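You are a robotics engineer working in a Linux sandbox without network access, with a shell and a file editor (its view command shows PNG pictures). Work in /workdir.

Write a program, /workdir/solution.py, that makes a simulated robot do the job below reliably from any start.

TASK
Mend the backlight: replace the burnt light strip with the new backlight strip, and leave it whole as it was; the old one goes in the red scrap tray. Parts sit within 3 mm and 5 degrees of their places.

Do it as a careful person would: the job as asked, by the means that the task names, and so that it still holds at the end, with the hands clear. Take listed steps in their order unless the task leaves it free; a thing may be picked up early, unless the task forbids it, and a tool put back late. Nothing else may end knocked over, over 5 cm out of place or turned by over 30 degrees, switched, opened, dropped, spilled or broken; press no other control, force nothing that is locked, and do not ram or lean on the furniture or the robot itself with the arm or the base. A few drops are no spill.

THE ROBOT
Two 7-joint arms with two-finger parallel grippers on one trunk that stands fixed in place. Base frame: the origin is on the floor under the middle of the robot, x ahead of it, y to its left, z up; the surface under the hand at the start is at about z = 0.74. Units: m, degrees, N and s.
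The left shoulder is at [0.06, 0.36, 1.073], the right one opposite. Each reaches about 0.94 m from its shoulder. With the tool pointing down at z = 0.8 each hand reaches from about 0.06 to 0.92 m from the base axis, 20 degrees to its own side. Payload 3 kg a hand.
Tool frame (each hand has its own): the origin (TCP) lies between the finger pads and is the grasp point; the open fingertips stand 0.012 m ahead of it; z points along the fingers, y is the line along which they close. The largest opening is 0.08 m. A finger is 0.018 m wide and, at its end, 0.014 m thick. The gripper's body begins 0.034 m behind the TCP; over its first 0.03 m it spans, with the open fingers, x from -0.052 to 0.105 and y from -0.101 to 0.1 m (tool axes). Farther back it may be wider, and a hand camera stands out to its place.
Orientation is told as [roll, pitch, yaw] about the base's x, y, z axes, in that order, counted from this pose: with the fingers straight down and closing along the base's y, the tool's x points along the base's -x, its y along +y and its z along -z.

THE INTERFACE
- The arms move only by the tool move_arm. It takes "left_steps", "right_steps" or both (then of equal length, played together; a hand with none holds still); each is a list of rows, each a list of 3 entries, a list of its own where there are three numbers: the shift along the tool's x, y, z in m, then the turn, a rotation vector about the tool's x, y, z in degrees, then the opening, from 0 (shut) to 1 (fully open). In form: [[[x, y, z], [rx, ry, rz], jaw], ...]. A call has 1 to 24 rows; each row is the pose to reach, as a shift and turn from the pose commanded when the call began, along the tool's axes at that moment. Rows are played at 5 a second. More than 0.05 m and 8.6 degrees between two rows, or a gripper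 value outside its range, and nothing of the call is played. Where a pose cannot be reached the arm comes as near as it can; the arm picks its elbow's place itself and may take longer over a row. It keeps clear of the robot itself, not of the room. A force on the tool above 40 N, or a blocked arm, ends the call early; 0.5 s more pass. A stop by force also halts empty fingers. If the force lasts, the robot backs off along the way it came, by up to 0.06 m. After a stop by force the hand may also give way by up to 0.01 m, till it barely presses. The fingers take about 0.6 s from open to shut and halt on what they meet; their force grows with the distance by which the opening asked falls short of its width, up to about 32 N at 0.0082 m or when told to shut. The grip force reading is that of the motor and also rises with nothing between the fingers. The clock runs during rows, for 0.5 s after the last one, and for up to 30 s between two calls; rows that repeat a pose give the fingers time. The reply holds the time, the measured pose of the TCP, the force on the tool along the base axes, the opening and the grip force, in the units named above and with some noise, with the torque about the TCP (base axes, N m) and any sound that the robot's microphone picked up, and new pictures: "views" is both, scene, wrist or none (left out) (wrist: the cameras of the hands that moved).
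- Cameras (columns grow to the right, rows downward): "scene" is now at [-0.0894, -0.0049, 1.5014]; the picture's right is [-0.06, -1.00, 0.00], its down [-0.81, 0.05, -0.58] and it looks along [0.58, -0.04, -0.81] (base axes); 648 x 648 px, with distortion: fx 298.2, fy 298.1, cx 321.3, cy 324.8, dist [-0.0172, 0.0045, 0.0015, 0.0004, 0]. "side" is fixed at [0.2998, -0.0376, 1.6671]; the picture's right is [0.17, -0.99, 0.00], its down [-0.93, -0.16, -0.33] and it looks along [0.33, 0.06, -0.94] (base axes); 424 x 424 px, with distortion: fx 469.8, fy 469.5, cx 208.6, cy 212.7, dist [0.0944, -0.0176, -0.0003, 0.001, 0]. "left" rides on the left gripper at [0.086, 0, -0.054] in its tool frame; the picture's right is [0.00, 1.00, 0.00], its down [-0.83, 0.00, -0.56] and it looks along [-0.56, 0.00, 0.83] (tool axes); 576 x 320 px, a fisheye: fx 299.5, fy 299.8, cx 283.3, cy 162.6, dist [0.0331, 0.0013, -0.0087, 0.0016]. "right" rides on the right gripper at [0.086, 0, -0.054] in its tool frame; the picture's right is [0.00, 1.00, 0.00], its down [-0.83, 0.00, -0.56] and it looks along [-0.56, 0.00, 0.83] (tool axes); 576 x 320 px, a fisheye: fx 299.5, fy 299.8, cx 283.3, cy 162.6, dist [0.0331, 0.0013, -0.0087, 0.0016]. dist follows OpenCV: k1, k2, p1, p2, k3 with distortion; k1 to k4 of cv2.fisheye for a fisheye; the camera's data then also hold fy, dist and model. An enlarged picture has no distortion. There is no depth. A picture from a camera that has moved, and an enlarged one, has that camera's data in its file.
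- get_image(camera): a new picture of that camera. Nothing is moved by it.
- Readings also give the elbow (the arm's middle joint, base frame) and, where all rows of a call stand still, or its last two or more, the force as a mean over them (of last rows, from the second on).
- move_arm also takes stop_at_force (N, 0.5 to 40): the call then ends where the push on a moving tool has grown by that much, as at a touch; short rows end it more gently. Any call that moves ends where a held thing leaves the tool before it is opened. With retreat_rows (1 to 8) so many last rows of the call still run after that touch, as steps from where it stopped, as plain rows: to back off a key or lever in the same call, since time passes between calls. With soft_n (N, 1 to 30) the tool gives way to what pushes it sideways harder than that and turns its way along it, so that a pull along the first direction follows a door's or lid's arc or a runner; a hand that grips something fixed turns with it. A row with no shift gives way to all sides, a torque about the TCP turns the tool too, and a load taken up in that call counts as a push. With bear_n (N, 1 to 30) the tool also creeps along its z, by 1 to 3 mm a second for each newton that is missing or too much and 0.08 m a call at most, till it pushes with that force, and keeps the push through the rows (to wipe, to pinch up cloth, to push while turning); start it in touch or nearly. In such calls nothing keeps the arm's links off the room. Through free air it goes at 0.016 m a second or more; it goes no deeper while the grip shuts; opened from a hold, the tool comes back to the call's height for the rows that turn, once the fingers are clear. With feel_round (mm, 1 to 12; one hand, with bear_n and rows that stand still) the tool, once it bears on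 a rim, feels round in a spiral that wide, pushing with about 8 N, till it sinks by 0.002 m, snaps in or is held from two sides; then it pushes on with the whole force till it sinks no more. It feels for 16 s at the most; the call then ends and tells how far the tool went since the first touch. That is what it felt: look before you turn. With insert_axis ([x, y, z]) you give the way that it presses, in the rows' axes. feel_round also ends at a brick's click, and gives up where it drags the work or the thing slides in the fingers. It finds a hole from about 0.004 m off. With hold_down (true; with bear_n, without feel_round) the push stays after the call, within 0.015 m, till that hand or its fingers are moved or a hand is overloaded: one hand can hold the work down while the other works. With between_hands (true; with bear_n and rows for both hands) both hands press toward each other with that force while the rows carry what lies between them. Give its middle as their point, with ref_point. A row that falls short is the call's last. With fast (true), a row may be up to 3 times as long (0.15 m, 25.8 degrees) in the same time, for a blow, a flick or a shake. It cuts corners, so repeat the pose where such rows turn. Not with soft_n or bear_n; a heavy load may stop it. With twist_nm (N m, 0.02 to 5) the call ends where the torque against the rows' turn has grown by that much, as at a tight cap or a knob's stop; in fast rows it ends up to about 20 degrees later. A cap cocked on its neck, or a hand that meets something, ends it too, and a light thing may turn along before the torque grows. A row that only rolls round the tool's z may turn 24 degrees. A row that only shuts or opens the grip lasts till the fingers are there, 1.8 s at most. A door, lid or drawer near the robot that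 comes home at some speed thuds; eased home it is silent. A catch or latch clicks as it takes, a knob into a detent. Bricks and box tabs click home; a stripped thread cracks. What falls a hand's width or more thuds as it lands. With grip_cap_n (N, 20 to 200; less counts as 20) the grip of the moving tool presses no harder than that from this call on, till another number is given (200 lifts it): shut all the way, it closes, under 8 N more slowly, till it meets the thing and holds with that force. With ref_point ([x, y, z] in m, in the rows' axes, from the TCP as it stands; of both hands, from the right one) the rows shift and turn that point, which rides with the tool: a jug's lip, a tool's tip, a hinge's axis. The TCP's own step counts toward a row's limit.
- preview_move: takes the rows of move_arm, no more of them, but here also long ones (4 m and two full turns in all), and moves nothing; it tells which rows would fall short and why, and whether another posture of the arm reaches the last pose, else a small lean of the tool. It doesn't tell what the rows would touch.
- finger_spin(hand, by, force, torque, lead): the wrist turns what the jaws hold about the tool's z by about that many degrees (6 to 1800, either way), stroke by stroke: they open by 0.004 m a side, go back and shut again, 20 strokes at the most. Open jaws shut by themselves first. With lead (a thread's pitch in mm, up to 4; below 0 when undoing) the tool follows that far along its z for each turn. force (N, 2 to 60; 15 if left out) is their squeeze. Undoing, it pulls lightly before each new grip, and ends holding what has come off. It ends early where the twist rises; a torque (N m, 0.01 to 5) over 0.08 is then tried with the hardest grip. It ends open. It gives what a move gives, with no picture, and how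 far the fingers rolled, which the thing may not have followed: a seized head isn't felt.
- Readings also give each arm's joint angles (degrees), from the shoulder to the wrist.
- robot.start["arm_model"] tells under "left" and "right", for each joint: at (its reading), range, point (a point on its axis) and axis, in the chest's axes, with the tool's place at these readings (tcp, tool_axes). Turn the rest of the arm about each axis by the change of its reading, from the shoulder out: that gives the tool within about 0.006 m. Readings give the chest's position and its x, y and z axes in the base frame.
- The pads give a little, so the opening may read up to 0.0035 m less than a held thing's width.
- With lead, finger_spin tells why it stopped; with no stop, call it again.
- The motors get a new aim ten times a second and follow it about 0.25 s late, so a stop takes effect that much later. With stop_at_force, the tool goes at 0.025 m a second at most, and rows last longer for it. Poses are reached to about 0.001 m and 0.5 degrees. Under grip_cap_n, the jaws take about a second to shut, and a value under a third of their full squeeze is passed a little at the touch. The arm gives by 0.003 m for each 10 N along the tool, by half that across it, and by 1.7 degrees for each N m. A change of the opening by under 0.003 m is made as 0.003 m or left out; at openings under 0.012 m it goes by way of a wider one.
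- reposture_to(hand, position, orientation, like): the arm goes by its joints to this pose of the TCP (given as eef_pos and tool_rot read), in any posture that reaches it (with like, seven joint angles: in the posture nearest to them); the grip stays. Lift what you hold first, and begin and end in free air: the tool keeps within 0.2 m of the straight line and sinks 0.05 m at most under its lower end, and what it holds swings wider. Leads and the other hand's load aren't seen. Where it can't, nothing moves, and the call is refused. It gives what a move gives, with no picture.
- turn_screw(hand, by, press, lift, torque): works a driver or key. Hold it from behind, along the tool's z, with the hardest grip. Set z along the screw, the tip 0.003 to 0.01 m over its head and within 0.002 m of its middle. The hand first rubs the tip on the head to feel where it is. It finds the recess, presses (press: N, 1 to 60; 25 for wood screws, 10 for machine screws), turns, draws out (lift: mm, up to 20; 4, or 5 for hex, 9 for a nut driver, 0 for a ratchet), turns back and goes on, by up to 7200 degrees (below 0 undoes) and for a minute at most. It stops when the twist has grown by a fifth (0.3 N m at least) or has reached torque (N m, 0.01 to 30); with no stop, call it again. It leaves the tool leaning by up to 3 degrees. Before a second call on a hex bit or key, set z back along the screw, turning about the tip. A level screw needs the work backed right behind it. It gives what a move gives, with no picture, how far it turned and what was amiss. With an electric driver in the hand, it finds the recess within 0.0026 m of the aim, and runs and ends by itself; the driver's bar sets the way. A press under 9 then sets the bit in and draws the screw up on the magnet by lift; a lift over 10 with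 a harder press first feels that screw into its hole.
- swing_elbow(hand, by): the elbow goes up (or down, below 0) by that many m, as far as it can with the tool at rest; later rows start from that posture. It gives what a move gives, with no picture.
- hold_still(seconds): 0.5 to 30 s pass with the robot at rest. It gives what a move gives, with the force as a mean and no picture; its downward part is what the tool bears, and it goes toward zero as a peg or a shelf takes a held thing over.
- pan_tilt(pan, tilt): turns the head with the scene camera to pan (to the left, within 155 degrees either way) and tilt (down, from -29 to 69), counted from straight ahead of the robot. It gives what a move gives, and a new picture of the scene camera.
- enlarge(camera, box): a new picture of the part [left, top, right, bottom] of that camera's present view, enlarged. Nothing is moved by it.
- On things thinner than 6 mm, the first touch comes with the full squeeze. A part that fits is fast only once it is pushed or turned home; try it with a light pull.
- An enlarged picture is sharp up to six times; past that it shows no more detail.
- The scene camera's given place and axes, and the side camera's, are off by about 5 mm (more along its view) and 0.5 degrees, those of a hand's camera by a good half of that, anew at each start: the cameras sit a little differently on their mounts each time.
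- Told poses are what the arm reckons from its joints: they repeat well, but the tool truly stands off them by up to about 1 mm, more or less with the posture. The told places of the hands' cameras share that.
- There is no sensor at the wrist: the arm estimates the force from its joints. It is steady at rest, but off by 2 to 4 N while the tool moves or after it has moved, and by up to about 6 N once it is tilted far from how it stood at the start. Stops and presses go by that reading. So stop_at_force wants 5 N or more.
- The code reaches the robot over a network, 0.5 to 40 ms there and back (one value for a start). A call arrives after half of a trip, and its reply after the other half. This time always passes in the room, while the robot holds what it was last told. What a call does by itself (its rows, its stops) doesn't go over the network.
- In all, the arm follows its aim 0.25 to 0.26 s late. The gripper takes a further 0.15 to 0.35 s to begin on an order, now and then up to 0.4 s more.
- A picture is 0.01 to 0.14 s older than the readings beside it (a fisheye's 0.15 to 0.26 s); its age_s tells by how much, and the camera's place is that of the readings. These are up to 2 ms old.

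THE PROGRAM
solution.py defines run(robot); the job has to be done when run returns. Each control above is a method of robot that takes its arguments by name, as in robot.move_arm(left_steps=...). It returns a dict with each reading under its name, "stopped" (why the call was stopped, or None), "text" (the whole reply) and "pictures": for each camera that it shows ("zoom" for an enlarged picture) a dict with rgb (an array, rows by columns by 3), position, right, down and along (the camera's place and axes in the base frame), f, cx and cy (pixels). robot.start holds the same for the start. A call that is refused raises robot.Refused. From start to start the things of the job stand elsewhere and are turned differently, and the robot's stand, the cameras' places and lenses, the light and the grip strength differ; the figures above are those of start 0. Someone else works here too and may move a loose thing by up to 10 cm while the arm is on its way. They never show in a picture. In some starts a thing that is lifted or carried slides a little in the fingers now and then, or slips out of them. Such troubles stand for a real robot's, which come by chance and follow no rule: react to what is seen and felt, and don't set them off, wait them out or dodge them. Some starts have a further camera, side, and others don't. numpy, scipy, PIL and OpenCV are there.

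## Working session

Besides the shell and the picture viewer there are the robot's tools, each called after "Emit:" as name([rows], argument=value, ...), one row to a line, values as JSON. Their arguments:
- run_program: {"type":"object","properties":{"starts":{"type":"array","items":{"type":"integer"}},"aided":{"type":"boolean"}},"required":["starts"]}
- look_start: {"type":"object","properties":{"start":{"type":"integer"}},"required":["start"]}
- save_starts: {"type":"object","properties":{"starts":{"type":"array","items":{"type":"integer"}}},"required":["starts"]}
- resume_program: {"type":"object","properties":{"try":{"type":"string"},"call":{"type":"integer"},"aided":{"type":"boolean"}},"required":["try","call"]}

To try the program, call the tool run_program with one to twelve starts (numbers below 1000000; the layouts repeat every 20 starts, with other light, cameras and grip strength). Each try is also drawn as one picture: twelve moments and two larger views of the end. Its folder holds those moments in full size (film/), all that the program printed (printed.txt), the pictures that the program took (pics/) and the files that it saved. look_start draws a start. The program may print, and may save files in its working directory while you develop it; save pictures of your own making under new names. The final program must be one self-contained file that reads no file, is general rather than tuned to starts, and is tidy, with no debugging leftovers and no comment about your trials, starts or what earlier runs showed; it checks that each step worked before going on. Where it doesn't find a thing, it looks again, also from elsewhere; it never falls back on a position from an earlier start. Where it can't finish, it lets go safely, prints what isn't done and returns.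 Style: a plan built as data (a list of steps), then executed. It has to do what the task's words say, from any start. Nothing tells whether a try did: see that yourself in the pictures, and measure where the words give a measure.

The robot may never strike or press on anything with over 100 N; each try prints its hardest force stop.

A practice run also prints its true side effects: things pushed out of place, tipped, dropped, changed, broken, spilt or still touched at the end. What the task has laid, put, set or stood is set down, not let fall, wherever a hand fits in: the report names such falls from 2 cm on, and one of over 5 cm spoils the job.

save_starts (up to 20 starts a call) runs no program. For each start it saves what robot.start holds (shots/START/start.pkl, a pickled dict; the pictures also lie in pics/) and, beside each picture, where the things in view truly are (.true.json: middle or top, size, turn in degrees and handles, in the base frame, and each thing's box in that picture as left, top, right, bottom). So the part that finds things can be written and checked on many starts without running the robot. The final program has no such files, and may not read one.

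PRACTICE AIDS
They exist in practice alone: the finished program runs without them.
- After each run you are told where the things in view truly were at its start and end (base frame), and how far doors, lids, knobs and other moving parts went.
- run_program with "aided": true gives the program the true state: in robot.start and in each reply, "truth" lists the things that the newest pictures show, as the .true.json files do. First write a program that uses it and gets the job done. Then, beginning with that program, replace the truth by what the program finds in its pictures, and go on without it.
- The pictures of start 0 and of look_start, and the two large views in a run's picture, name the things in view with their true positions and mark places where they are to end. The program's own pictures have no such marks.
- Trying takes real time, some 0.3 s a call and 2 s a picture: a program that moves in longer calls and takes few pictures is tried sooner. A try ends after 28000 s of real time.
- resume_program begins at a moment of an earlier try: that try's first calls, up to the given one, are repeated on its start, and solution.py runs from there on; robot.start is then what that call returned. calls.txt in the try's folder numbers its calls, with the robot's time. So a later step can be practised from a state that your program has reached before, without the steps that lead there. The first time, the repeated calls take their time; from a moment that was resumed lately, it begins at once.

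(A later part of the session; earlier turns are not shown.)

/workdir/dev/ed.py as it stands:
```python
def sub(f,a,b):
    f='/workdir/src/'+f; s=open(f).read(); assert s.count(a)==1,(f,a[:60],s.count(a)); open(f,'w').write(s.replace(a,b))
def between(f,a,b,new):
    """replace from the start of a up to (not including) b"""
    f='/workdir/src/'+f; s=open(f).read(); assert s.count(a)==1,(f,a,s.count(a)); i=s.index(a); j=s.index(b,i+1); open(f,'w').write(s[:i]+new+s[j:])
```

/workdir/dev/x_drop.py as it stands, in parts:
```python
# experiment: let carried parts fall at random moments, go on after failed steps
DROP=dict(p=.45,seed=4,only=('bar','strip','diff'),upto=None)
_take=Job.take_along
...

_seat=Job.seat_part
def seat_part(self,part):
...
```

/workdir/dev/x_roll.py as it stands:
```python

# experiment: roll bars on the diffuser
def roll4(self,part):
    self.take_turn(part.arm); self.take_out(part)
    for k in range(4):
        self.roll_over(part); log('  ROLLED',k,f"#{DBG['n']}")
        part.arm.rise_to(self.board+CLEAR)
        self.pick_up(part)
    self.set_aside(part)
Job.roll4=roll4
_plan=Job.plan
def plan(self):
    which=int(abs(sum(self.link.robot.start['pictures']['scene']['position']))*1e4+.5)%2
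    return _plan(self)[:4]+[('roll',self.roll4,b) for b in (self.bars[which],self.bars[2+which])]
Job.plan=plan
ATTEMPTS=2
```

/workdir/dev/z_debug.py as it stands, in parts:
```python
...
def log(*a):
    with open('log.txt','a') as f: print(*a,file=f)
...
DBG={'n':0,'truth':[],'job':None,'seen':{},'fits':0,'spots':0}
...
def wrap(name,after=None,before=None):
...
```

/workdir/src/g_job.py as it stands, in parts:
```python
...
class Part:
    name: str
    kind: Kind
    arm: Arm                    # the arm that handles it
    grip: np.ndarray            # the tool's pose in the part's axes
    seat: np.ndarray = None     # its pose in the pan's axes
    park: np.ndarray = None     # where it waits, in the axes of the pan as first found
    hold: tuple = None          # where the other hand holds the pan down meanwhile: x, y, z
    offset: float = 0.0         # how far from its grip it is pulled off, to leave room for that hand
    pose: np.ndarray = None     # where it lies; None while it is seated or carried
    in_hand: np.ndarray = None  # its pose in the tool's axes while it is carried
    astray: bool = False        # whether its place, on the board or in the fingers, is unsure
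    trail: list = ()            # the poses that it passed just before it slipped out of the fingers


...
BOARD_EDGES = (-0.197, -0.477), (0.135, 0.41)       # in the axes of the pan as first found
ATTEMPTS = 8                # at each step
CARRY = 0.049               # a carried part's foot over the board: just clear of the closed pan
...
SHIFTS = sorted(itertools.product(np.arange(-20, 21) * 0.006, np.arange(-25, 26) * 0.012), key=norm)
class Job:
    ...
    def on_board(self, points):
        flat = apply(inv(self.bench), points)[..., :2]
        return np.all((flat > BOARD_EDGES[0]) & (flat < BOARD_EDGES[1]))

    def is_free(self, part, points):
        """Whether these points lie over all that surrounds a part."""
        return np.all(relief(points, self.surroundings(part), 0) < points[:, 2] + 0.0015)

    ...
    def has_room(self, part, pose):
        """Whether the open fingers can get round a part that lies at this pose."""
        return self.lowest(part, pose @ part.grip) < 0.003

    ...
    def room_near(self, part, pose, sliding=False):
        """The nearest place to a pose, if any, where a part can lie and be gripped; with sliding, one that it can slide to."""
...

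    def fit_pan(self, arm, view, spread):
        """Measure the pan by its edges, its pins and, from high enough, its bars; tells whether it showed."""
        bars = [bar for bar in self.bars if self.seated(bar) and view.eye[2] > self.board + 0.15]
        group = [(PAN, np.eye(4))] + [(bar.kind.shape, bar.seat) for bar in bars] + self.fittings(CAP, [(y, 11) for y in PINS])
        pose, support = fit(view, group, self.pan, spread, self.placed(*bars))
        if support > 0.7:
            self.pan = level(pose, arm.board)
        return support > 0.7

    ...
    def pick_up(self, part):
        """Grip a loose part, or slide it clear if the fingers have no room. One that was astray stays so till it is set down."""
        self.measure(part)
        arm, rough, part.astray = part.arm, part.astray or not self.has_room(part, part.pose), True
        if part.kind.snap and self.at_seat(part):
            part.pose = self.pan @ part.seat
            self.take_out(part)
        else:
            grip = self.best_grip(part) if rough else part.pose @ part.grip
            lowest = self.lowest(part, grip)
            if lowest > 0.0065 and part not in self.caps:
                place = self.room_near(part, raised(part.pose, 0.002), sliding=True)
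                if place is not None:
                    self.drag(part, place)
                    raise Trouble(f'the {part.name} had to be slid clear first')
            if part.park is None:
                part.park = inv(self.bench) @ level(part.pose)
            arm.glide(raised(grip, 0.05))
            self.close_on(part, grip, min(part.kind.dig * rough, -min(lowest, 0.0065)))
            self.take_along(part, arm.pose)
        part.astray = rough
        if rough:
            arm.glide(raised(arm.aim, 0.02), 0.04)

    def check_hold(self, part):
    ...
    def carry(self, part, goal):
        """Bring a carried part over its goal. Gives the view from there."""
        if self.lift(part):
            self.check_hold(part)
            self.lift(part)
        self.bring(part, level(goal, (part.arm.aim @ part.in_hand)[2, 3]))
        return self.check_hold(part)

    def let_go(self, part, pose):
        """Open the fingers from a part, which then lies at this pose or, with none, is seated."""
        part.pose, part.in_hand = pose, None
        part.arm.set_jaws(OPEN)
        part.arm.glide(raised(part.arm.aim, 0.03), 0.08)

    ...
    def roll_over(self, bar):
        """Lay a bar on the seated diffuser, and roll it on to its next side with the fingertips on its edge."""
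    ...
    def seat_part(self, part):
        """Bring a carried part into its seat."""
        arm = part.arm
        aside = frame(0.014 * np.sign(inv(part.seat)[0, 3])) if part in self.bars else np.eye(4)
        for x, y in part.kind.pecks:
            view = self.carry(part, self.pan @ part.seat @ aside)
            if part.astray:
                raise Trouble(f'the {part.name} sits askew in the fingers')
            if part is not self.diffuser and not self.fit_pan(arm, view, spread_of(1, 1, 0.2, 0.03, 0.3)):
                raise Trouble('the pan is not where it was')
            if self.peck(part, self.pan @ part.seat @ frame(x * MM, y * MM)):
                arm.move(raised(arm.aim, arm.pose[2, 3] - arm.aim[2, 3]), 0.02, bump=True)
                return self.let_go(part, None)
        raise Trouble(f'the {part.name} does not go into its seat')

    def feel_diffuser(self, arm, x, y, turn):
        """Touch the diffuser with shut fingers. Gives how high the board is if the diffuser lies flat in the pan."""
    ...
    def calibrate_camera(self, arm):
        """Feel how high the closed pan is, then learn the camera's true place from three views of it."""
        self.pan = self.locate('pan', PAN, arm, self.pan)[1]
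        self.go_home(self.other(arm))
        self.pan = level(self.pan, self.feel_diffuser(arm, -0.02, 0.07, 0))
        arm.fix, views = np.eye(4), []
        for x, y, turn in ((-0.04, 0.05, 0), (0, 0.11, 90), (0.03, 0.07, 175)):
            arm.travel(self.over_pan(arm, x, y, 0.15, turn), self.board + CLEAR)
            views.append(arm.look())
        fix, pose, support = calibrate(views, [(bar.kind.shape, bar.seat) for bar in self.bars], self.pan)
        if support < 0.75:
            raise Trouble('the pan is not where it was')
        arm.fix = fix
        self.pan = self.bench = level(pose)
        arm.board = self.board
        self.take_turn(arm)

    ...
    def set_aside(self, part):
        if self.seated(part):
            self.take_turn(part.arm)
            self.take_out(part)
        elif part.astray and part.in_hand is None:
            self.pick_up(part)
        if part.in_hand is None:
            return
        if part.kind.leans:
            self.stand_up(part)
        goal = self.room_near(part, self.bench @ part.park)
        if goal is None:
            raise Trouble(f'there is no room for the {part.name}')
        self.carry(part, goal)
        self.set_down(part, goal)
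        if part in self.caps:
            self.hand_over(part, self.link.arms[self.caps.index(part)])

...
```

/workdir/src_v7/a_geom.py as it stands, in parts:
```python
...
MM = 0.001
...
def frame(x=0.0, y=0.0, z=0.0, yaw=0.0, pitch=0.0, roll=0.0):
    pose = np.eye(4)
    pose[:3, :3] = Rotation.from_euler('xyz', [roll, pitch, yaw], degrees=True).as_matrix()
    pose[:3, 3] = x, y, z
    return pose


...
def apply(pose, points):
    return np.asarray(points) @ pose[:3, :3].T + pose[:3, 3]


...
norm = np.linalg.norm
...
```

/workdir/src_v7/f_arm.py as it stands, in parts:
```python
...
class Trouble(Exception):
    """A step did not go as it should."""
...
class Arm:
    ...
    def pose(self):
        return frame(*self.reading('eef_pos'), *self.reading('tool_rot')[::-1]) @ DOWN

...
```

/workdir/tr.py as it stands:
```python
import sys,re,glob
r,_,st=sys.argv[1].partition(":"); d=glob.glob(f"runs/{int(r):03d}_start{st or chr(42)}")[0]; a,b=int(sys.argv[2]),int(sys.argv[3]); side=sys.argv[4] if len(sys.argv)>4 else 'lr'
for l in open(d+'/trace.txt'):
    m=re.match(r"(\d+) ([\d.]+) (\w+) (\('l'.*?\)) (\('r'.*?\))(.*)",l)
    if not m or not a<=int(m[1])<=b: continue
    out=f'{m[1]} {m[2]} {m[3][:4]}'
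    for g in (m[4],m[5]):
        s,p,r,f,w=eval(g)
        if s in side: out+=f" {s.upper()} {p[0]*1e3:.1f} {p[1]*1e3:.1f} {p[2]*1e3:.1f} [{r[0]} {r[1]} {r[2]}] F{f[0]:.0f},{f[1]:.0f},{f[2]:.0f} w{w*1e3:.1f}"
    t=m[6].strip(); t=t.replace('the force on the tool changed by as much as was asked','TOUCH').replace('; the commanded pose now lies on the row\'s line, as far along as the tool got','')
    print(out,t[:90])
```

```bash
cd /workdir && sed -i 's/        if support < 0.75:/        if support < 0.7:/' src/g_job.py && ./mkd.sh dev/x_roll.py
```

```text
(no output)
```

Emit:
run_program(starts=[1,2,4,5], aided=true)

```text
start 1: the program ran to its end; ended at 578 s after 365 calls; force stops 1, the hardest at 40 N; side effects: none; picture: runs/037_start1/film.png
truly, at the start (base frame, m): new backlight strip middle [0.567, 0.135, 0.763], turned 0.0 degrees; framed diffuser middle [0.597, -0.09, 0.782], turned -90.0 degrees; long rim bar middle [0.506, -0.09, 0.786], turned -90.0 degrees; long rim bar middle [0.688, -0.09, 0.786], turned -90.0 degrees; short rim bar middle [0.597, 0.061, 0.786], turned -90.0 degrees; short rim bar middle [0.597, -0.241, 0.786], turned -90.0 degrees; backlight scrap top [0.602, 0.211, 0.752], turned 88.0 degrees; red scrap tray middle [0.602, 0.211, 0.759], turned 88.0 degrees; repair board middle [0.567, -0.12, 0.749], turned -90.0 degrees; backlight pan middle [0.597, -0.09, 0.768], turned -90.0 degrees; yellow cloth middle [0.77, 0.484, 0.76], its own corners [[0.677, 0.553, 0.741], [0.712, 0.452, 0.741], [0.833, 0.389, 0.741], [0.763, 0.57, 0.758]], 22% lying open; leaflet middle [0.893, -0.078, 0.873], turned -95.0 degrees
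truly, at the end (base frame, m): new backlight strip middle [0.567, 0.135, 0.763], turned 0.0 degrees; framed diffuser middle [0.597, -0.091, 0.782], turned -90.0 degrees; long rim bar middle [0.453, -0.23, 0.754], turned -90.0 degrees; long rim bar middle [0.689, -0.091, 0.786], turned -90.0 degrees; short rim bar middle [0.598, 0.061, 0.786], turned -90.0 degrees; short rim bar middle [0.492, -0.479, 0.754], turned 3.0 degrees; backlight scrap top [0.602, 0.211, 0.752], turned 88.0 degrees; repair board middle [0.567, -0.12, 0.749], turned -90.0 degrees; red scrap tray middle [0.602, 0.211, 0.759], turned 88.0 degrees; backlight pan middle [0.598, -0.091, 0.768], turned -90.0 degrees; yellow cloth middle [0.77, 0.484, 0.76], its own corners [[0.677, 0.553, 0.741], [0.712, 0.452, 0.741], [0.833, 0.389, 0.741], [0.763, 0.57, 0.758]], 22% lying open; leaflet middle [0.893, -0.078, 0.873], turned -95.0 degrees

start 2: the program ran to its end; ended at 584 s after 367 calls; force stops 1, the hardest at 40 N; side effects: none; picture: runs/037_start2/film.png
truly, at the start (base frame, m): new backlight strip middle [0.467, 0.185, 0.763], turned 0.0 degrees; framed diffuser middle [0.497, -0.04, 0.782], turned -90.0 degrees; long rim bar middle [0.406, -0.04, 0.786], turned -90.0 degrees; long rim bar middle [0.588, -0.04, 0.786], turned -90.0 degrees; short rim bar middle [0.497, 0.111, 0.786], turned -90.0 degrees; short rim bar middle [0.497, -0.191, 0.786], turned -90.0 degrees; backlight scrap top [0.467, 0.295, 0.752], turned -90.0 degrees; leaflet middle [0.756, -0.128, 0.873], turned -88.0 degrees; red scrap tray middle [0.467, 0.295, 0.759], turned -90.0 degrees; backlight pan middle [0.497, -0.04, 0.768], turned -90.0 degrees; repair board middle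 [0.467, -0.07, 0.749], turned -90.0 degrees; yellow cloth middle [0.67, 0.534, 0.76], its own corners [[0.577, 0.603, 0.741], [0.612, 0.502, 0.741], [0.733, 0.439, 0.741], [0.663, 0.62, 0.758]], 22% lying open
truly, at the end (base frame, m): new backlight strip middle [0.467, 0.185, 0.763], turned 0.0 degrees; framed diffuser middle [0.498, -0.041, 0.782], turned -90.0 degrees; long rim bar middle [0.406, -0.04, 0.786], turned -90.0 degrees; long rim bar middle [0.315, -0.069, 0.754], turned -90.0 degrees; short rim bar middle [0.353, 0.049, 0.754], turned -180.0 degrees; short rim bar middle [0.498, -0.191, 0.786], turned -90.0 degrees; backlight scrap top [0.467, 0.295, 0.752], turned -90.0 degrees; repair board middle [0.467, -0.07, 0.749], turned -90.0 degrees; red scrap tray middle [0.467, 0.295, 0.759], turned -90.0 degrees; backlight pan middle [0.498, -0.04, 0.768], turned -90.0 degrees; yellow cloth middle [0.67, 0.534, 0.76], its own corners [[0.577, 0.603, 0.741], [0.612, 0.502, 0.741], [0.733, 0.439, 0.741], [0.663, 0.62, 0.758]], 22% lying open; leaflet middle [0.756, -0.128, 0.873], turned -88.0 degrees

start 4: the program ran to its end; ended at 567 s after 355 calls; force stops 0; side effects: none; picture: runs/037_start4/film.png
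truly, at the start (base frame, m): new backlight strip middle [0.517, 0.085, 0.763], turned 0.0 degrees; framed diffuser middle [0.547, -0.14, 0.782], turned -90.0 degrees; long rim bar middle [0.456, -0.14, 0.786], turned -90.0 degrees; long rim bar middle [0.638, -0.14, 0.786], turned -90.0 degrees; short rim bar middle [0.547, 0.011, 0.786], turned -90.0 degrees; short rim bar middle [0.547, -0.291, 0.786], turned -90.0 degrees; backlight scrap top [0.517, 0.195, 0.752], turned -90.0 degrees; red scrap tray middle [0.517, 0.195, 0.759], turned -90.0 degrees; backlight pan middle [0.547, -0.14, 0.768], turned -90.0 degrees; repair board middle [0.517, -0.17, 0.749], turned -90.0 degrees; leaflet middle [0.824, -0.093, 0.873], turned -90.0 degrees; yellow cloth middle [0.72, 0.434, 0.76], its own corners [[0.627, 0.503, 0.741], [0.662, 0.402, 0.741], [0.783, 0.339, 0.741], [0.713, 0.52, 0.758]], 22% lying open
truly, at the end (base frame, m): new backlight strip middle [0.517, 0.085, 0.763], turned 0.0 degrees; framed diffuser middle [0.547, -0.14, 0.782], turned -90.0 degrees; long rim bar middle [0.456, -0.14, 0.786], turned -90.0 degrees; long rim bar middle [0.365, -0.17, 0.754], turned -90.0 degrees; short rim bar middle [0.403, -0.051, 0.754], turned -158.0 degrees; short rim bar middle [0.546, -0.291, 0.786], turned -90.0 degrees; backlight scrap top [0.517, 0.195, 0.752], turned -90.0 degrees; repair board middle [0.517, -0.17, 0.749], turned -90.0 degrees; red scrap tray middle [0.517, 0.195, 0.759], turned -90.0 degrees; backlight pan middle [0.547, -0.14, 0.768], turned -90.0 degrees; yellow cloth middle [0.72, 0.434, 0.76], its own corners [[0.627, 0.503, 0.741], [0.662, 0.402, 0.741], [0.783, 0.339, 0.741], [0.713, 0.52, 0.758]], 22% lying open; leaflet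 middle [0.824, -0.093, 0.873], turned -90.0 degrees

start 5: the program ran to its end; ended at 579 s after 358 calls; force stops 0; side effects: none; picture: runs/037_start5/film.png
truly, at the start (base frame, m): new backlight strip middle [0.517, 0.085, 0.763], turned 0.0 degrees; framed diffuser middle [0.547, -0.14, 0.782], turned -90.0 degrees; long rim bar middle [0.456, -0.14, 0.786], turned -90.0 degrees; long rim bar middle [0.638, -0.14, 0.786], turned -90.0 degrees; short rim bar middle [0.547, 0.011, 0.786], turned -90.0 degrees; short rim bar middle [0.547, -0.291, 0.786], turned -90.0 degrees; backlight scrap top [0.517, 0.195, 0.752], turned -90.0 degrees; repair board middle [0.517, -0.17, 0.749], turned -90.0 degrees; red scrap tray middle [0.517, 0.195, 0.759], turned -90.0 degrees; backlight pan middle [0.547, -0.14, 0.768], turned -90.0 degrees; leaflet middle [0.811, -0.156, 0.873], turned -90.0 degrees
truly, at the end (base frame, m): new backlight strip middle [0.517, 0.085, 0.763], turned 0.0 degrees; framed diffuser middle [0.548, -0.141, 0.782], turned -90.0 degrees; long rim bar middle [0.457, -0.14, 0.786], turned -90.0 degrees; long rim bar middle [0.365, -0.169, 0.754], turned -90.0 degrees; short rim bar middle [0.403, -0.052, 0.754], turned -43.0 degrees; short rim bar middle [0.548, -0.292, 0.786], turned -90.0 degrees; backlight scrap top [0.517, 0.195, 0.752], turned -90.0 degrees; repair board middle [0.517, -0.17, 0.749], turned -90.0 degrees; red scrap tray middle [0.517, 0.195, 0.759], turned -90.0 degrees; backlight pan middle [0.548, -0.14, 0.768], turned -90.0 degrees; yellow cloth middle [0.72, 0.434, 0.76], its own corners [[0.627, 0.504, 0.741], [0.662, 0.402, 0.741], [0.782, 0.339, 0.741], [0.713, 0.52, 0.758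]], 22% lying open; leaflet middle [0.811, -0.156, 0.873], turned -90.0 degrees
```

```bash
cd /workdir && for s in 1 2 4 5; do echo; sed -n '/== roll4/,$p' runs/037_start$s/log.txt | grep -E 'TRUE|TROUBLE|==|GAVE|CRASH|DRAG|limit' | cut -c1-160; done; for s in 4; do for n in $(grep 'ROLLED' runs/037_start$s/log.txt | sed 's/.*#//'); do python tr.py 37:$s $((n-1)) $n | cut -c1-110; done; done
```

```text
== roll4 right rim bar #48 t=149.8
  TRUE right rim bar [1, -7, 28] h 12 yaw -138.0 tilt 90 
  TRUE right rim bar [1, -7, 28] h 12 yaw 90.0 tilt 180 
  TRUE right rim bar [3, -11, 28] h 12 yaw 37.0 tilt 90 
  TRUE right rim bar [2, 4, 28] h 12 yaw 46.0 tilt 90 
== roll4 near rim bar #204 t=356.1
  #233 t=390.7 heard: pop | stopped in row 3 (left hand): the force on the tool passed its limit at 40 N (the readings are from after the stop); the commanded p
  TRUE near rim bar [5, 0, 28] h 12 yaw -89.0 tilt 90 
  TRUE near rim bar [9, -2, 28] h 12 yaw -90.0 tilt 180 
  TRUE near rim bar [9, 2, 28] h 12 yaw -90.0 tilt 90 
  TRUE near rim bar [5, -1, 28] h 12 yaw -90.0 tilt 0 

== roll4 left rim bar #48 t=149.5
  TRUE left rim bar [1, 6, 28] h 12 yaw 4.0 tilt 90 
  TRUE left rim bar [2, 6, 28] h 12 yaw 90.0 tilt 180 
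  TRUE left rim bar [3, 10, 28] h 12 yaw -163.0 tilt 90 
  TRUE left rim bar [2, 7, 28] h 12 yaw -90.0 tilt 0 
== roll4 far rim bar #202 t=356.0
  #237 t=400.2 heard: pop | stopped in row 2 (left hand): the force on the tool passed its limit at 40 N (the readings are from after the stop); the commanded p
  TRUE far rim bar [5, 0, 29] h 12 yaw -90.0 tilt 90 
  TRUE far rim bar [4, 3, 29] h 12 yaw -90.0 tilt 180 
  TRUE far rim bar [10, 2, 29] h 12 yaw -90.0 tilt 90 
  TRUE far rim bar [7, 1, 29] h 12 yaw -90.0 tilt 0 

== roll4 left rim bar #48 t=151.6
  TRUE left rim bar [1, -3, 28] h 12 yaw -90.0 tilt 0 
  TRUE left rim bar [1, 6, 28] h 12 yaw 1.0 tilt 90 
  TRUE left rim bar [2, 7, 28] h 12 yaw 90.0 tilt 180 
  TRUE left rim bar [1, 10, 28] h 12 yaw -163.0 tilt 90 
== roll4 far rim bar #200 t=352.0
  TRUE far rim bar [4, 0, 28] h 12 yaw -90.0 tilt 90 
  TRUE far rim bar [6, 1, 28] h 12 yaw -90.0 tilt 180 
  TRUE far rim bar [9, 3, 28] h 12 yaw -90.0 tilt 90 
  TRUE far rim bar [6, 2, 28] h 12 yaw -90.0 tilt 0 

== roll4 left rim bar #48 t=151.2
  TRUE left rim bar [1, 7, 29] h 12 yaw -80.0 tilt 90 
  TRUE left rim bar [3, 6, 29] h 12 yaw 90.0 tilt 180 
  TRUE left rim bar [4, 10, 29] h 12 yaw -163.0 tilt 90 
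  TRUE left rim bar [3, -3, 29] h 12 yaw -169.0 tilt 90 
== roll4 far rim bar #196 t=350.9
  TRUE far rim bar [5, 0, 30] h 12 yaw -90.0 tilt 90 
  TRUE far rim bar [4, 2, 30] h 12 yaw -90.0 tilt 180 
  TRUE far rim bar [8, 2, 30] h 12 yaw -90.0 tilt 90 
  TRUE far rim bar [6, 0, 30] h 12 yaw -90.0 tilt 0 
90 206.7 move L 547.8 -129.6 801.4 [0.0 0.1 -89.8] F-0,-1,0 w0.0 R 528.6 -459.8 918.7 [-0.2 0.1 90.5] F-0,-0,-
91 208.6 move L 546.8 -111.9 793.3 [0.0 0.1 -89.8] F-0,-1,-0 w0.0 R 528.6 -459.9 918.6 [-0.2 0.1 90.5] F0,-1,-
119 244.1 move L 547.8 -129.0 801.3 [0.2 0.0 -89.8] F-0,0,1 w0.0 R 528.6 -459.8 918.7 [-0.2 0.1 90.5] F-1,-3,-
120 246.1 move L 547.9 -111.2 792.8 [0.2 0.0 -89.8] F-1,-1,0 w0.0 R 528.5 -459.9 918.7 [-0.2 0.1 90.5] F-1,-2,
147 281.4 move L 548.4 -129.4 801.8 [0.0 0.1 -89.9] F-1,-1,0 w0.0 R 528.5 -459.9 918.7 [-0.2 0.1 90.5] F2,-2,-
148 283.3 move L 547.6 -112.1 793.8 [0.0 0.1 -89.9] F-1,-1,-0 w0.0 R 528.6 -459.9 918.6 [-0.2 0.1 90.5] F2,-2,
176 318.9 move L 548.6 -129.2 801.1 [0.3 0.0 -89.8] F-1,-1,1 w0.0 R 528.6 -459.9 918.7 [-0.2 0.1 90.5] F2,-3,-
177 320.8 move L 548.2 -111.8 793.5 [0.3 0.0 -89.8] F-1,-2,-0 w0.0 R 528.5 -459.8 918.7 [-0.2 0.1 90.5] F2,-3,
242 406.2 move L 526.0 179.7 918.7 [0.0 0.1 -89.6] F-1,-1,0 w0.0 R 559.6 -139.7 801.5 [0.3 0.0 0.2] F1,-1,0 w0
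243 408.1 move L 526.0 179.8 918.6 [0.0 0.1 -89.5] F-1,-1,0 w0.0 R 576.0 -140.3 793.8 [0.3 0.0 0.2] F-1,-2,-1 
271 447.4 move L 526.0 179.8 918.7 [0.1 0.1 -89.5] F-1,-0,-0 w0.0 R 560.1 -140.0 802.0 [-0.1 0.0 -0.2] F0,-3,0
272 449.2 move L 526.0 179.8 918.7 [0.1 0.1 -89.6] F-1,-0,0 w0.0 R 576.2 -140.0 793.8 [-0.1 0.0 -0.2] F1,-3,0 
300 488.0 move L 526.1 179.8 918.8 [0.0 0.1 -89.5] F-2,-0,-0 w0.0 R 558.9 -139.7 801.6 [0.0 0.0 0.3] F-0,0,1 w
301 489.9 move L 526.1 179.8 918.8 [0.0 0.1 -89.5] F-2,-1,-0 w0.0 R 575.5 -139.8 792.9 [0.0 0.1 0.3] F-1,-2,-0
329 530.2 move L 526.2 180.0 918.9 [0.0 0.1 -89.5] F-1,-1,-0 w0.0 R 559.6 -140.3 802.0 [0.1 0.1 -0.3] F1,-2,-1
330 532.1 move L 526.2 180.0 918.8 [0.1 0.1 -89.5] F-1,-1,-0 w0.0 R 575.8 -140.4 794.2 [0.1 0.1 -0.3] F1,-3,0 
```

```bash
cd /workdir/dev && cat > e88.py <<'EOF'
from ed import *
sub('g_job.py','''    trail: list = ()  ''','''    strayed: bool = False       # whether it has ever been astray, and so may lie on another side
    trail: list = ()  ''')
sub('g_job.py','''        part.astray = rough
        if rough:
''','''        part.astray = rough
        if rough:
            part.strayed = True
''')
sub('g_job.py','''                return self.let_go(part, None)
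        raise Trouble(f'the {part.name} does not go into its seat')''','''                return self.let_go(part, None)
        if part in self.bars and part.strayed:
            self.roll_over(part)
        raise Trouble(f'the {part.name} does not go into its seat')''')
sub('g_job.py','ATTEMPTS = 8                #','ATTEMPTS = 10               #')
sub('g_job.py','''        goal = self.room_near(part, self.bench @ part.park)
        if goal is None:
            raise Trouble(f'there is no room for the {part.name}')
        self.carry(part, goal)
''','''        goal = self.room_near(part, self.bench @ part.park, self.bench @ part.park)
        self.carry(part, goal)
''') if False else None
EOF
python e88.py; cd ..; grep -n "room_near" src/g_job.py
```

```text
160:    def room_near(self, part, pose, sliding=False):
431:                place = self.room_near(part, raised(part.pose, 0.002), sliding=True)
633:        goal = self.room_near(part, self.bench @ part.park)
```

```bash
cd /workdir/dev && cat > e89.py <<'EOF'
from ed import *
sub('g_job.py','''        goal = self.room_near(part, self.bench @ part.park)
        if goal is None:
            raise Trouble(f'there is no room for the {part.name}')
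        self.carry(part, goal)
''','''        goal = self.room_near(part, self.bench @ part.park)
        self.carry(part, goal)
''')
between('g_job.py','    def room_near(self','    def fit_pan','''    def room_near(self, part, pose, sliding=False):
        """The nearest place to a pose where a part can lie and be gripped; with sliding, one that it can slide to.

        If there is none, it is that pose."""
        feet, shares = apply(pose, part.kind.shape.feet), np.linspace(1, 0.25, 8 if sliding else 1)
        core = apply(pose, 0.8 * part.kind.shape.feet)
        for x, y in SHIFTS[:300 if sliding else None]:
            if (self.on_board(core + (x, y, 0)) and self.has_room(part, frame(x, y) @ pose)
                    and all(self.is_free(part, feet + (x * share, y * share, 0)) for share in shares)):
                return frame(x, y) @ pose
        return pose

''')
sub('g_job.py',"                if place is not None:\n","                if norm((place - part.pose)[:2, 3]) > MM:\n")
EOF
python e89.py; cd ..
python - <<'EOF'
s=open('/workdir/dev/x_drop.py').read()
s=s.replace("DROP=dict(p=.45,seed=4,only=('bar','strip','diff'),upto=None)","DROP=dict(p=.35,seed=5,only=('bar','strip','diff'),upto=None)")
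s=s[:s.index("_seat=Job.seat_part")]
s+='''
wrap('roll_over',before=lambda j,p:log('  ROLL',p.name,f"#{DBG['n']}"))
'''
open('/workdir/dev/x_drop.py','w').write(s)
EOF
./mkd.sh dev/x_drop.py; cat lg.py
```

```text
"""lg.py RUN [starts] : one short line per step"""
import sys,glob,re
run=int(sys.argv[1]); ds=[d for d in sorted(glob.glob(f'runs/{run:03d}_*')) if len(sys.argv)<3 or d.split('start')[1] in sys.argv[2:]]
for d in ds:
    print('#####',d); out=''
    for l in open(d+'/log.txt'):
        l=l.rstrip()
        if 'TROUBLE dropped' in l: continue
        l=re.sub(r'(right|left|near|far|burnt|new) (rim bar|support pin|strip) ?','',l) if not l.startswith('==') else l
        l=l.replace('GUESSES','G').replace(', ',',') if 'GUESSES' in l else l
        if l.startswith('  G '): out+=' <'+l.strip().split('),')[0]+')>'; continue
        if l.startswith('=='):
            w=l.split(); out+=' | '+{'set_aside':'-','put_in':'+'}.get(w[1],w[1][:5]+' ')+''.join(x[0] for x in w[2:-2])
        elif m:=re.search(r'PULL.*max (\d+) last.*\((-?\d+), (-?\d+), (-?[\d.]+)\), \(',l): pass
        elif m:=re.match(r'  touch \[(\S+) (\S+) (\S+)',l): out+=f' t{m[3]}'
        elif 'TROUBLE' in l or 'MOVED' in l or 'CRASH' in l or 'REFUSED' in l or 'ROW' in l or 'GUESSES' in l or 'DROP' in l or 'TRUE' in l or 'DRAG' in l or 'GAVE' in l or 'STAN' in l or 'GRIP' in l or 'TIP' in l or 'STOCK' in l or 'STOOD' in l or 'felt' in l and '#' not in l and float(l.split()[1])>2 and '+' in out: out+=' <'+re.sub(' +',' ',l.strip().replace('TROUBLE ','').replace('the ',''))[:70]+' '+''.join(re.findall(r'#\d+$',l)[:len(l)>80])+'>'
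        elif m:=re.search(r'(#\d+).*heard: (?!pop|snap)([^|]*)',l): out+=f' <{m[1]} {m[2][:40]}>'
        elif m:=re.search(r'(#\d+).*\((\w)\w+ hand\).*passed its',l): out+=f' <{m[1]} 40N{m[2]}>'
        elif m:=re.search(r'(#\d+).*(left the tool|out of reach)',l): out+=f' <{m[1]} {m[2]}>'
        elif l.startswith('END'): out+=' '+l[:10]
    out=re.sub(r'<STOCK >( <G [^>]*> <TRUE [^>]*>){3,}',lambda m:'<STOCK> '+m[1],out).replace('stopped in row','row').replace('; commanded pose is','').replace(' yaw ',' ').replace(', ',',')
    out=re.sub(r'<GRIP \[([^|]*)\|[^\]]* (\S+)\] low',lambda m:'<GR '+m[1].split()[0]+' '+m[2]+' low',out)
    print(out)
```

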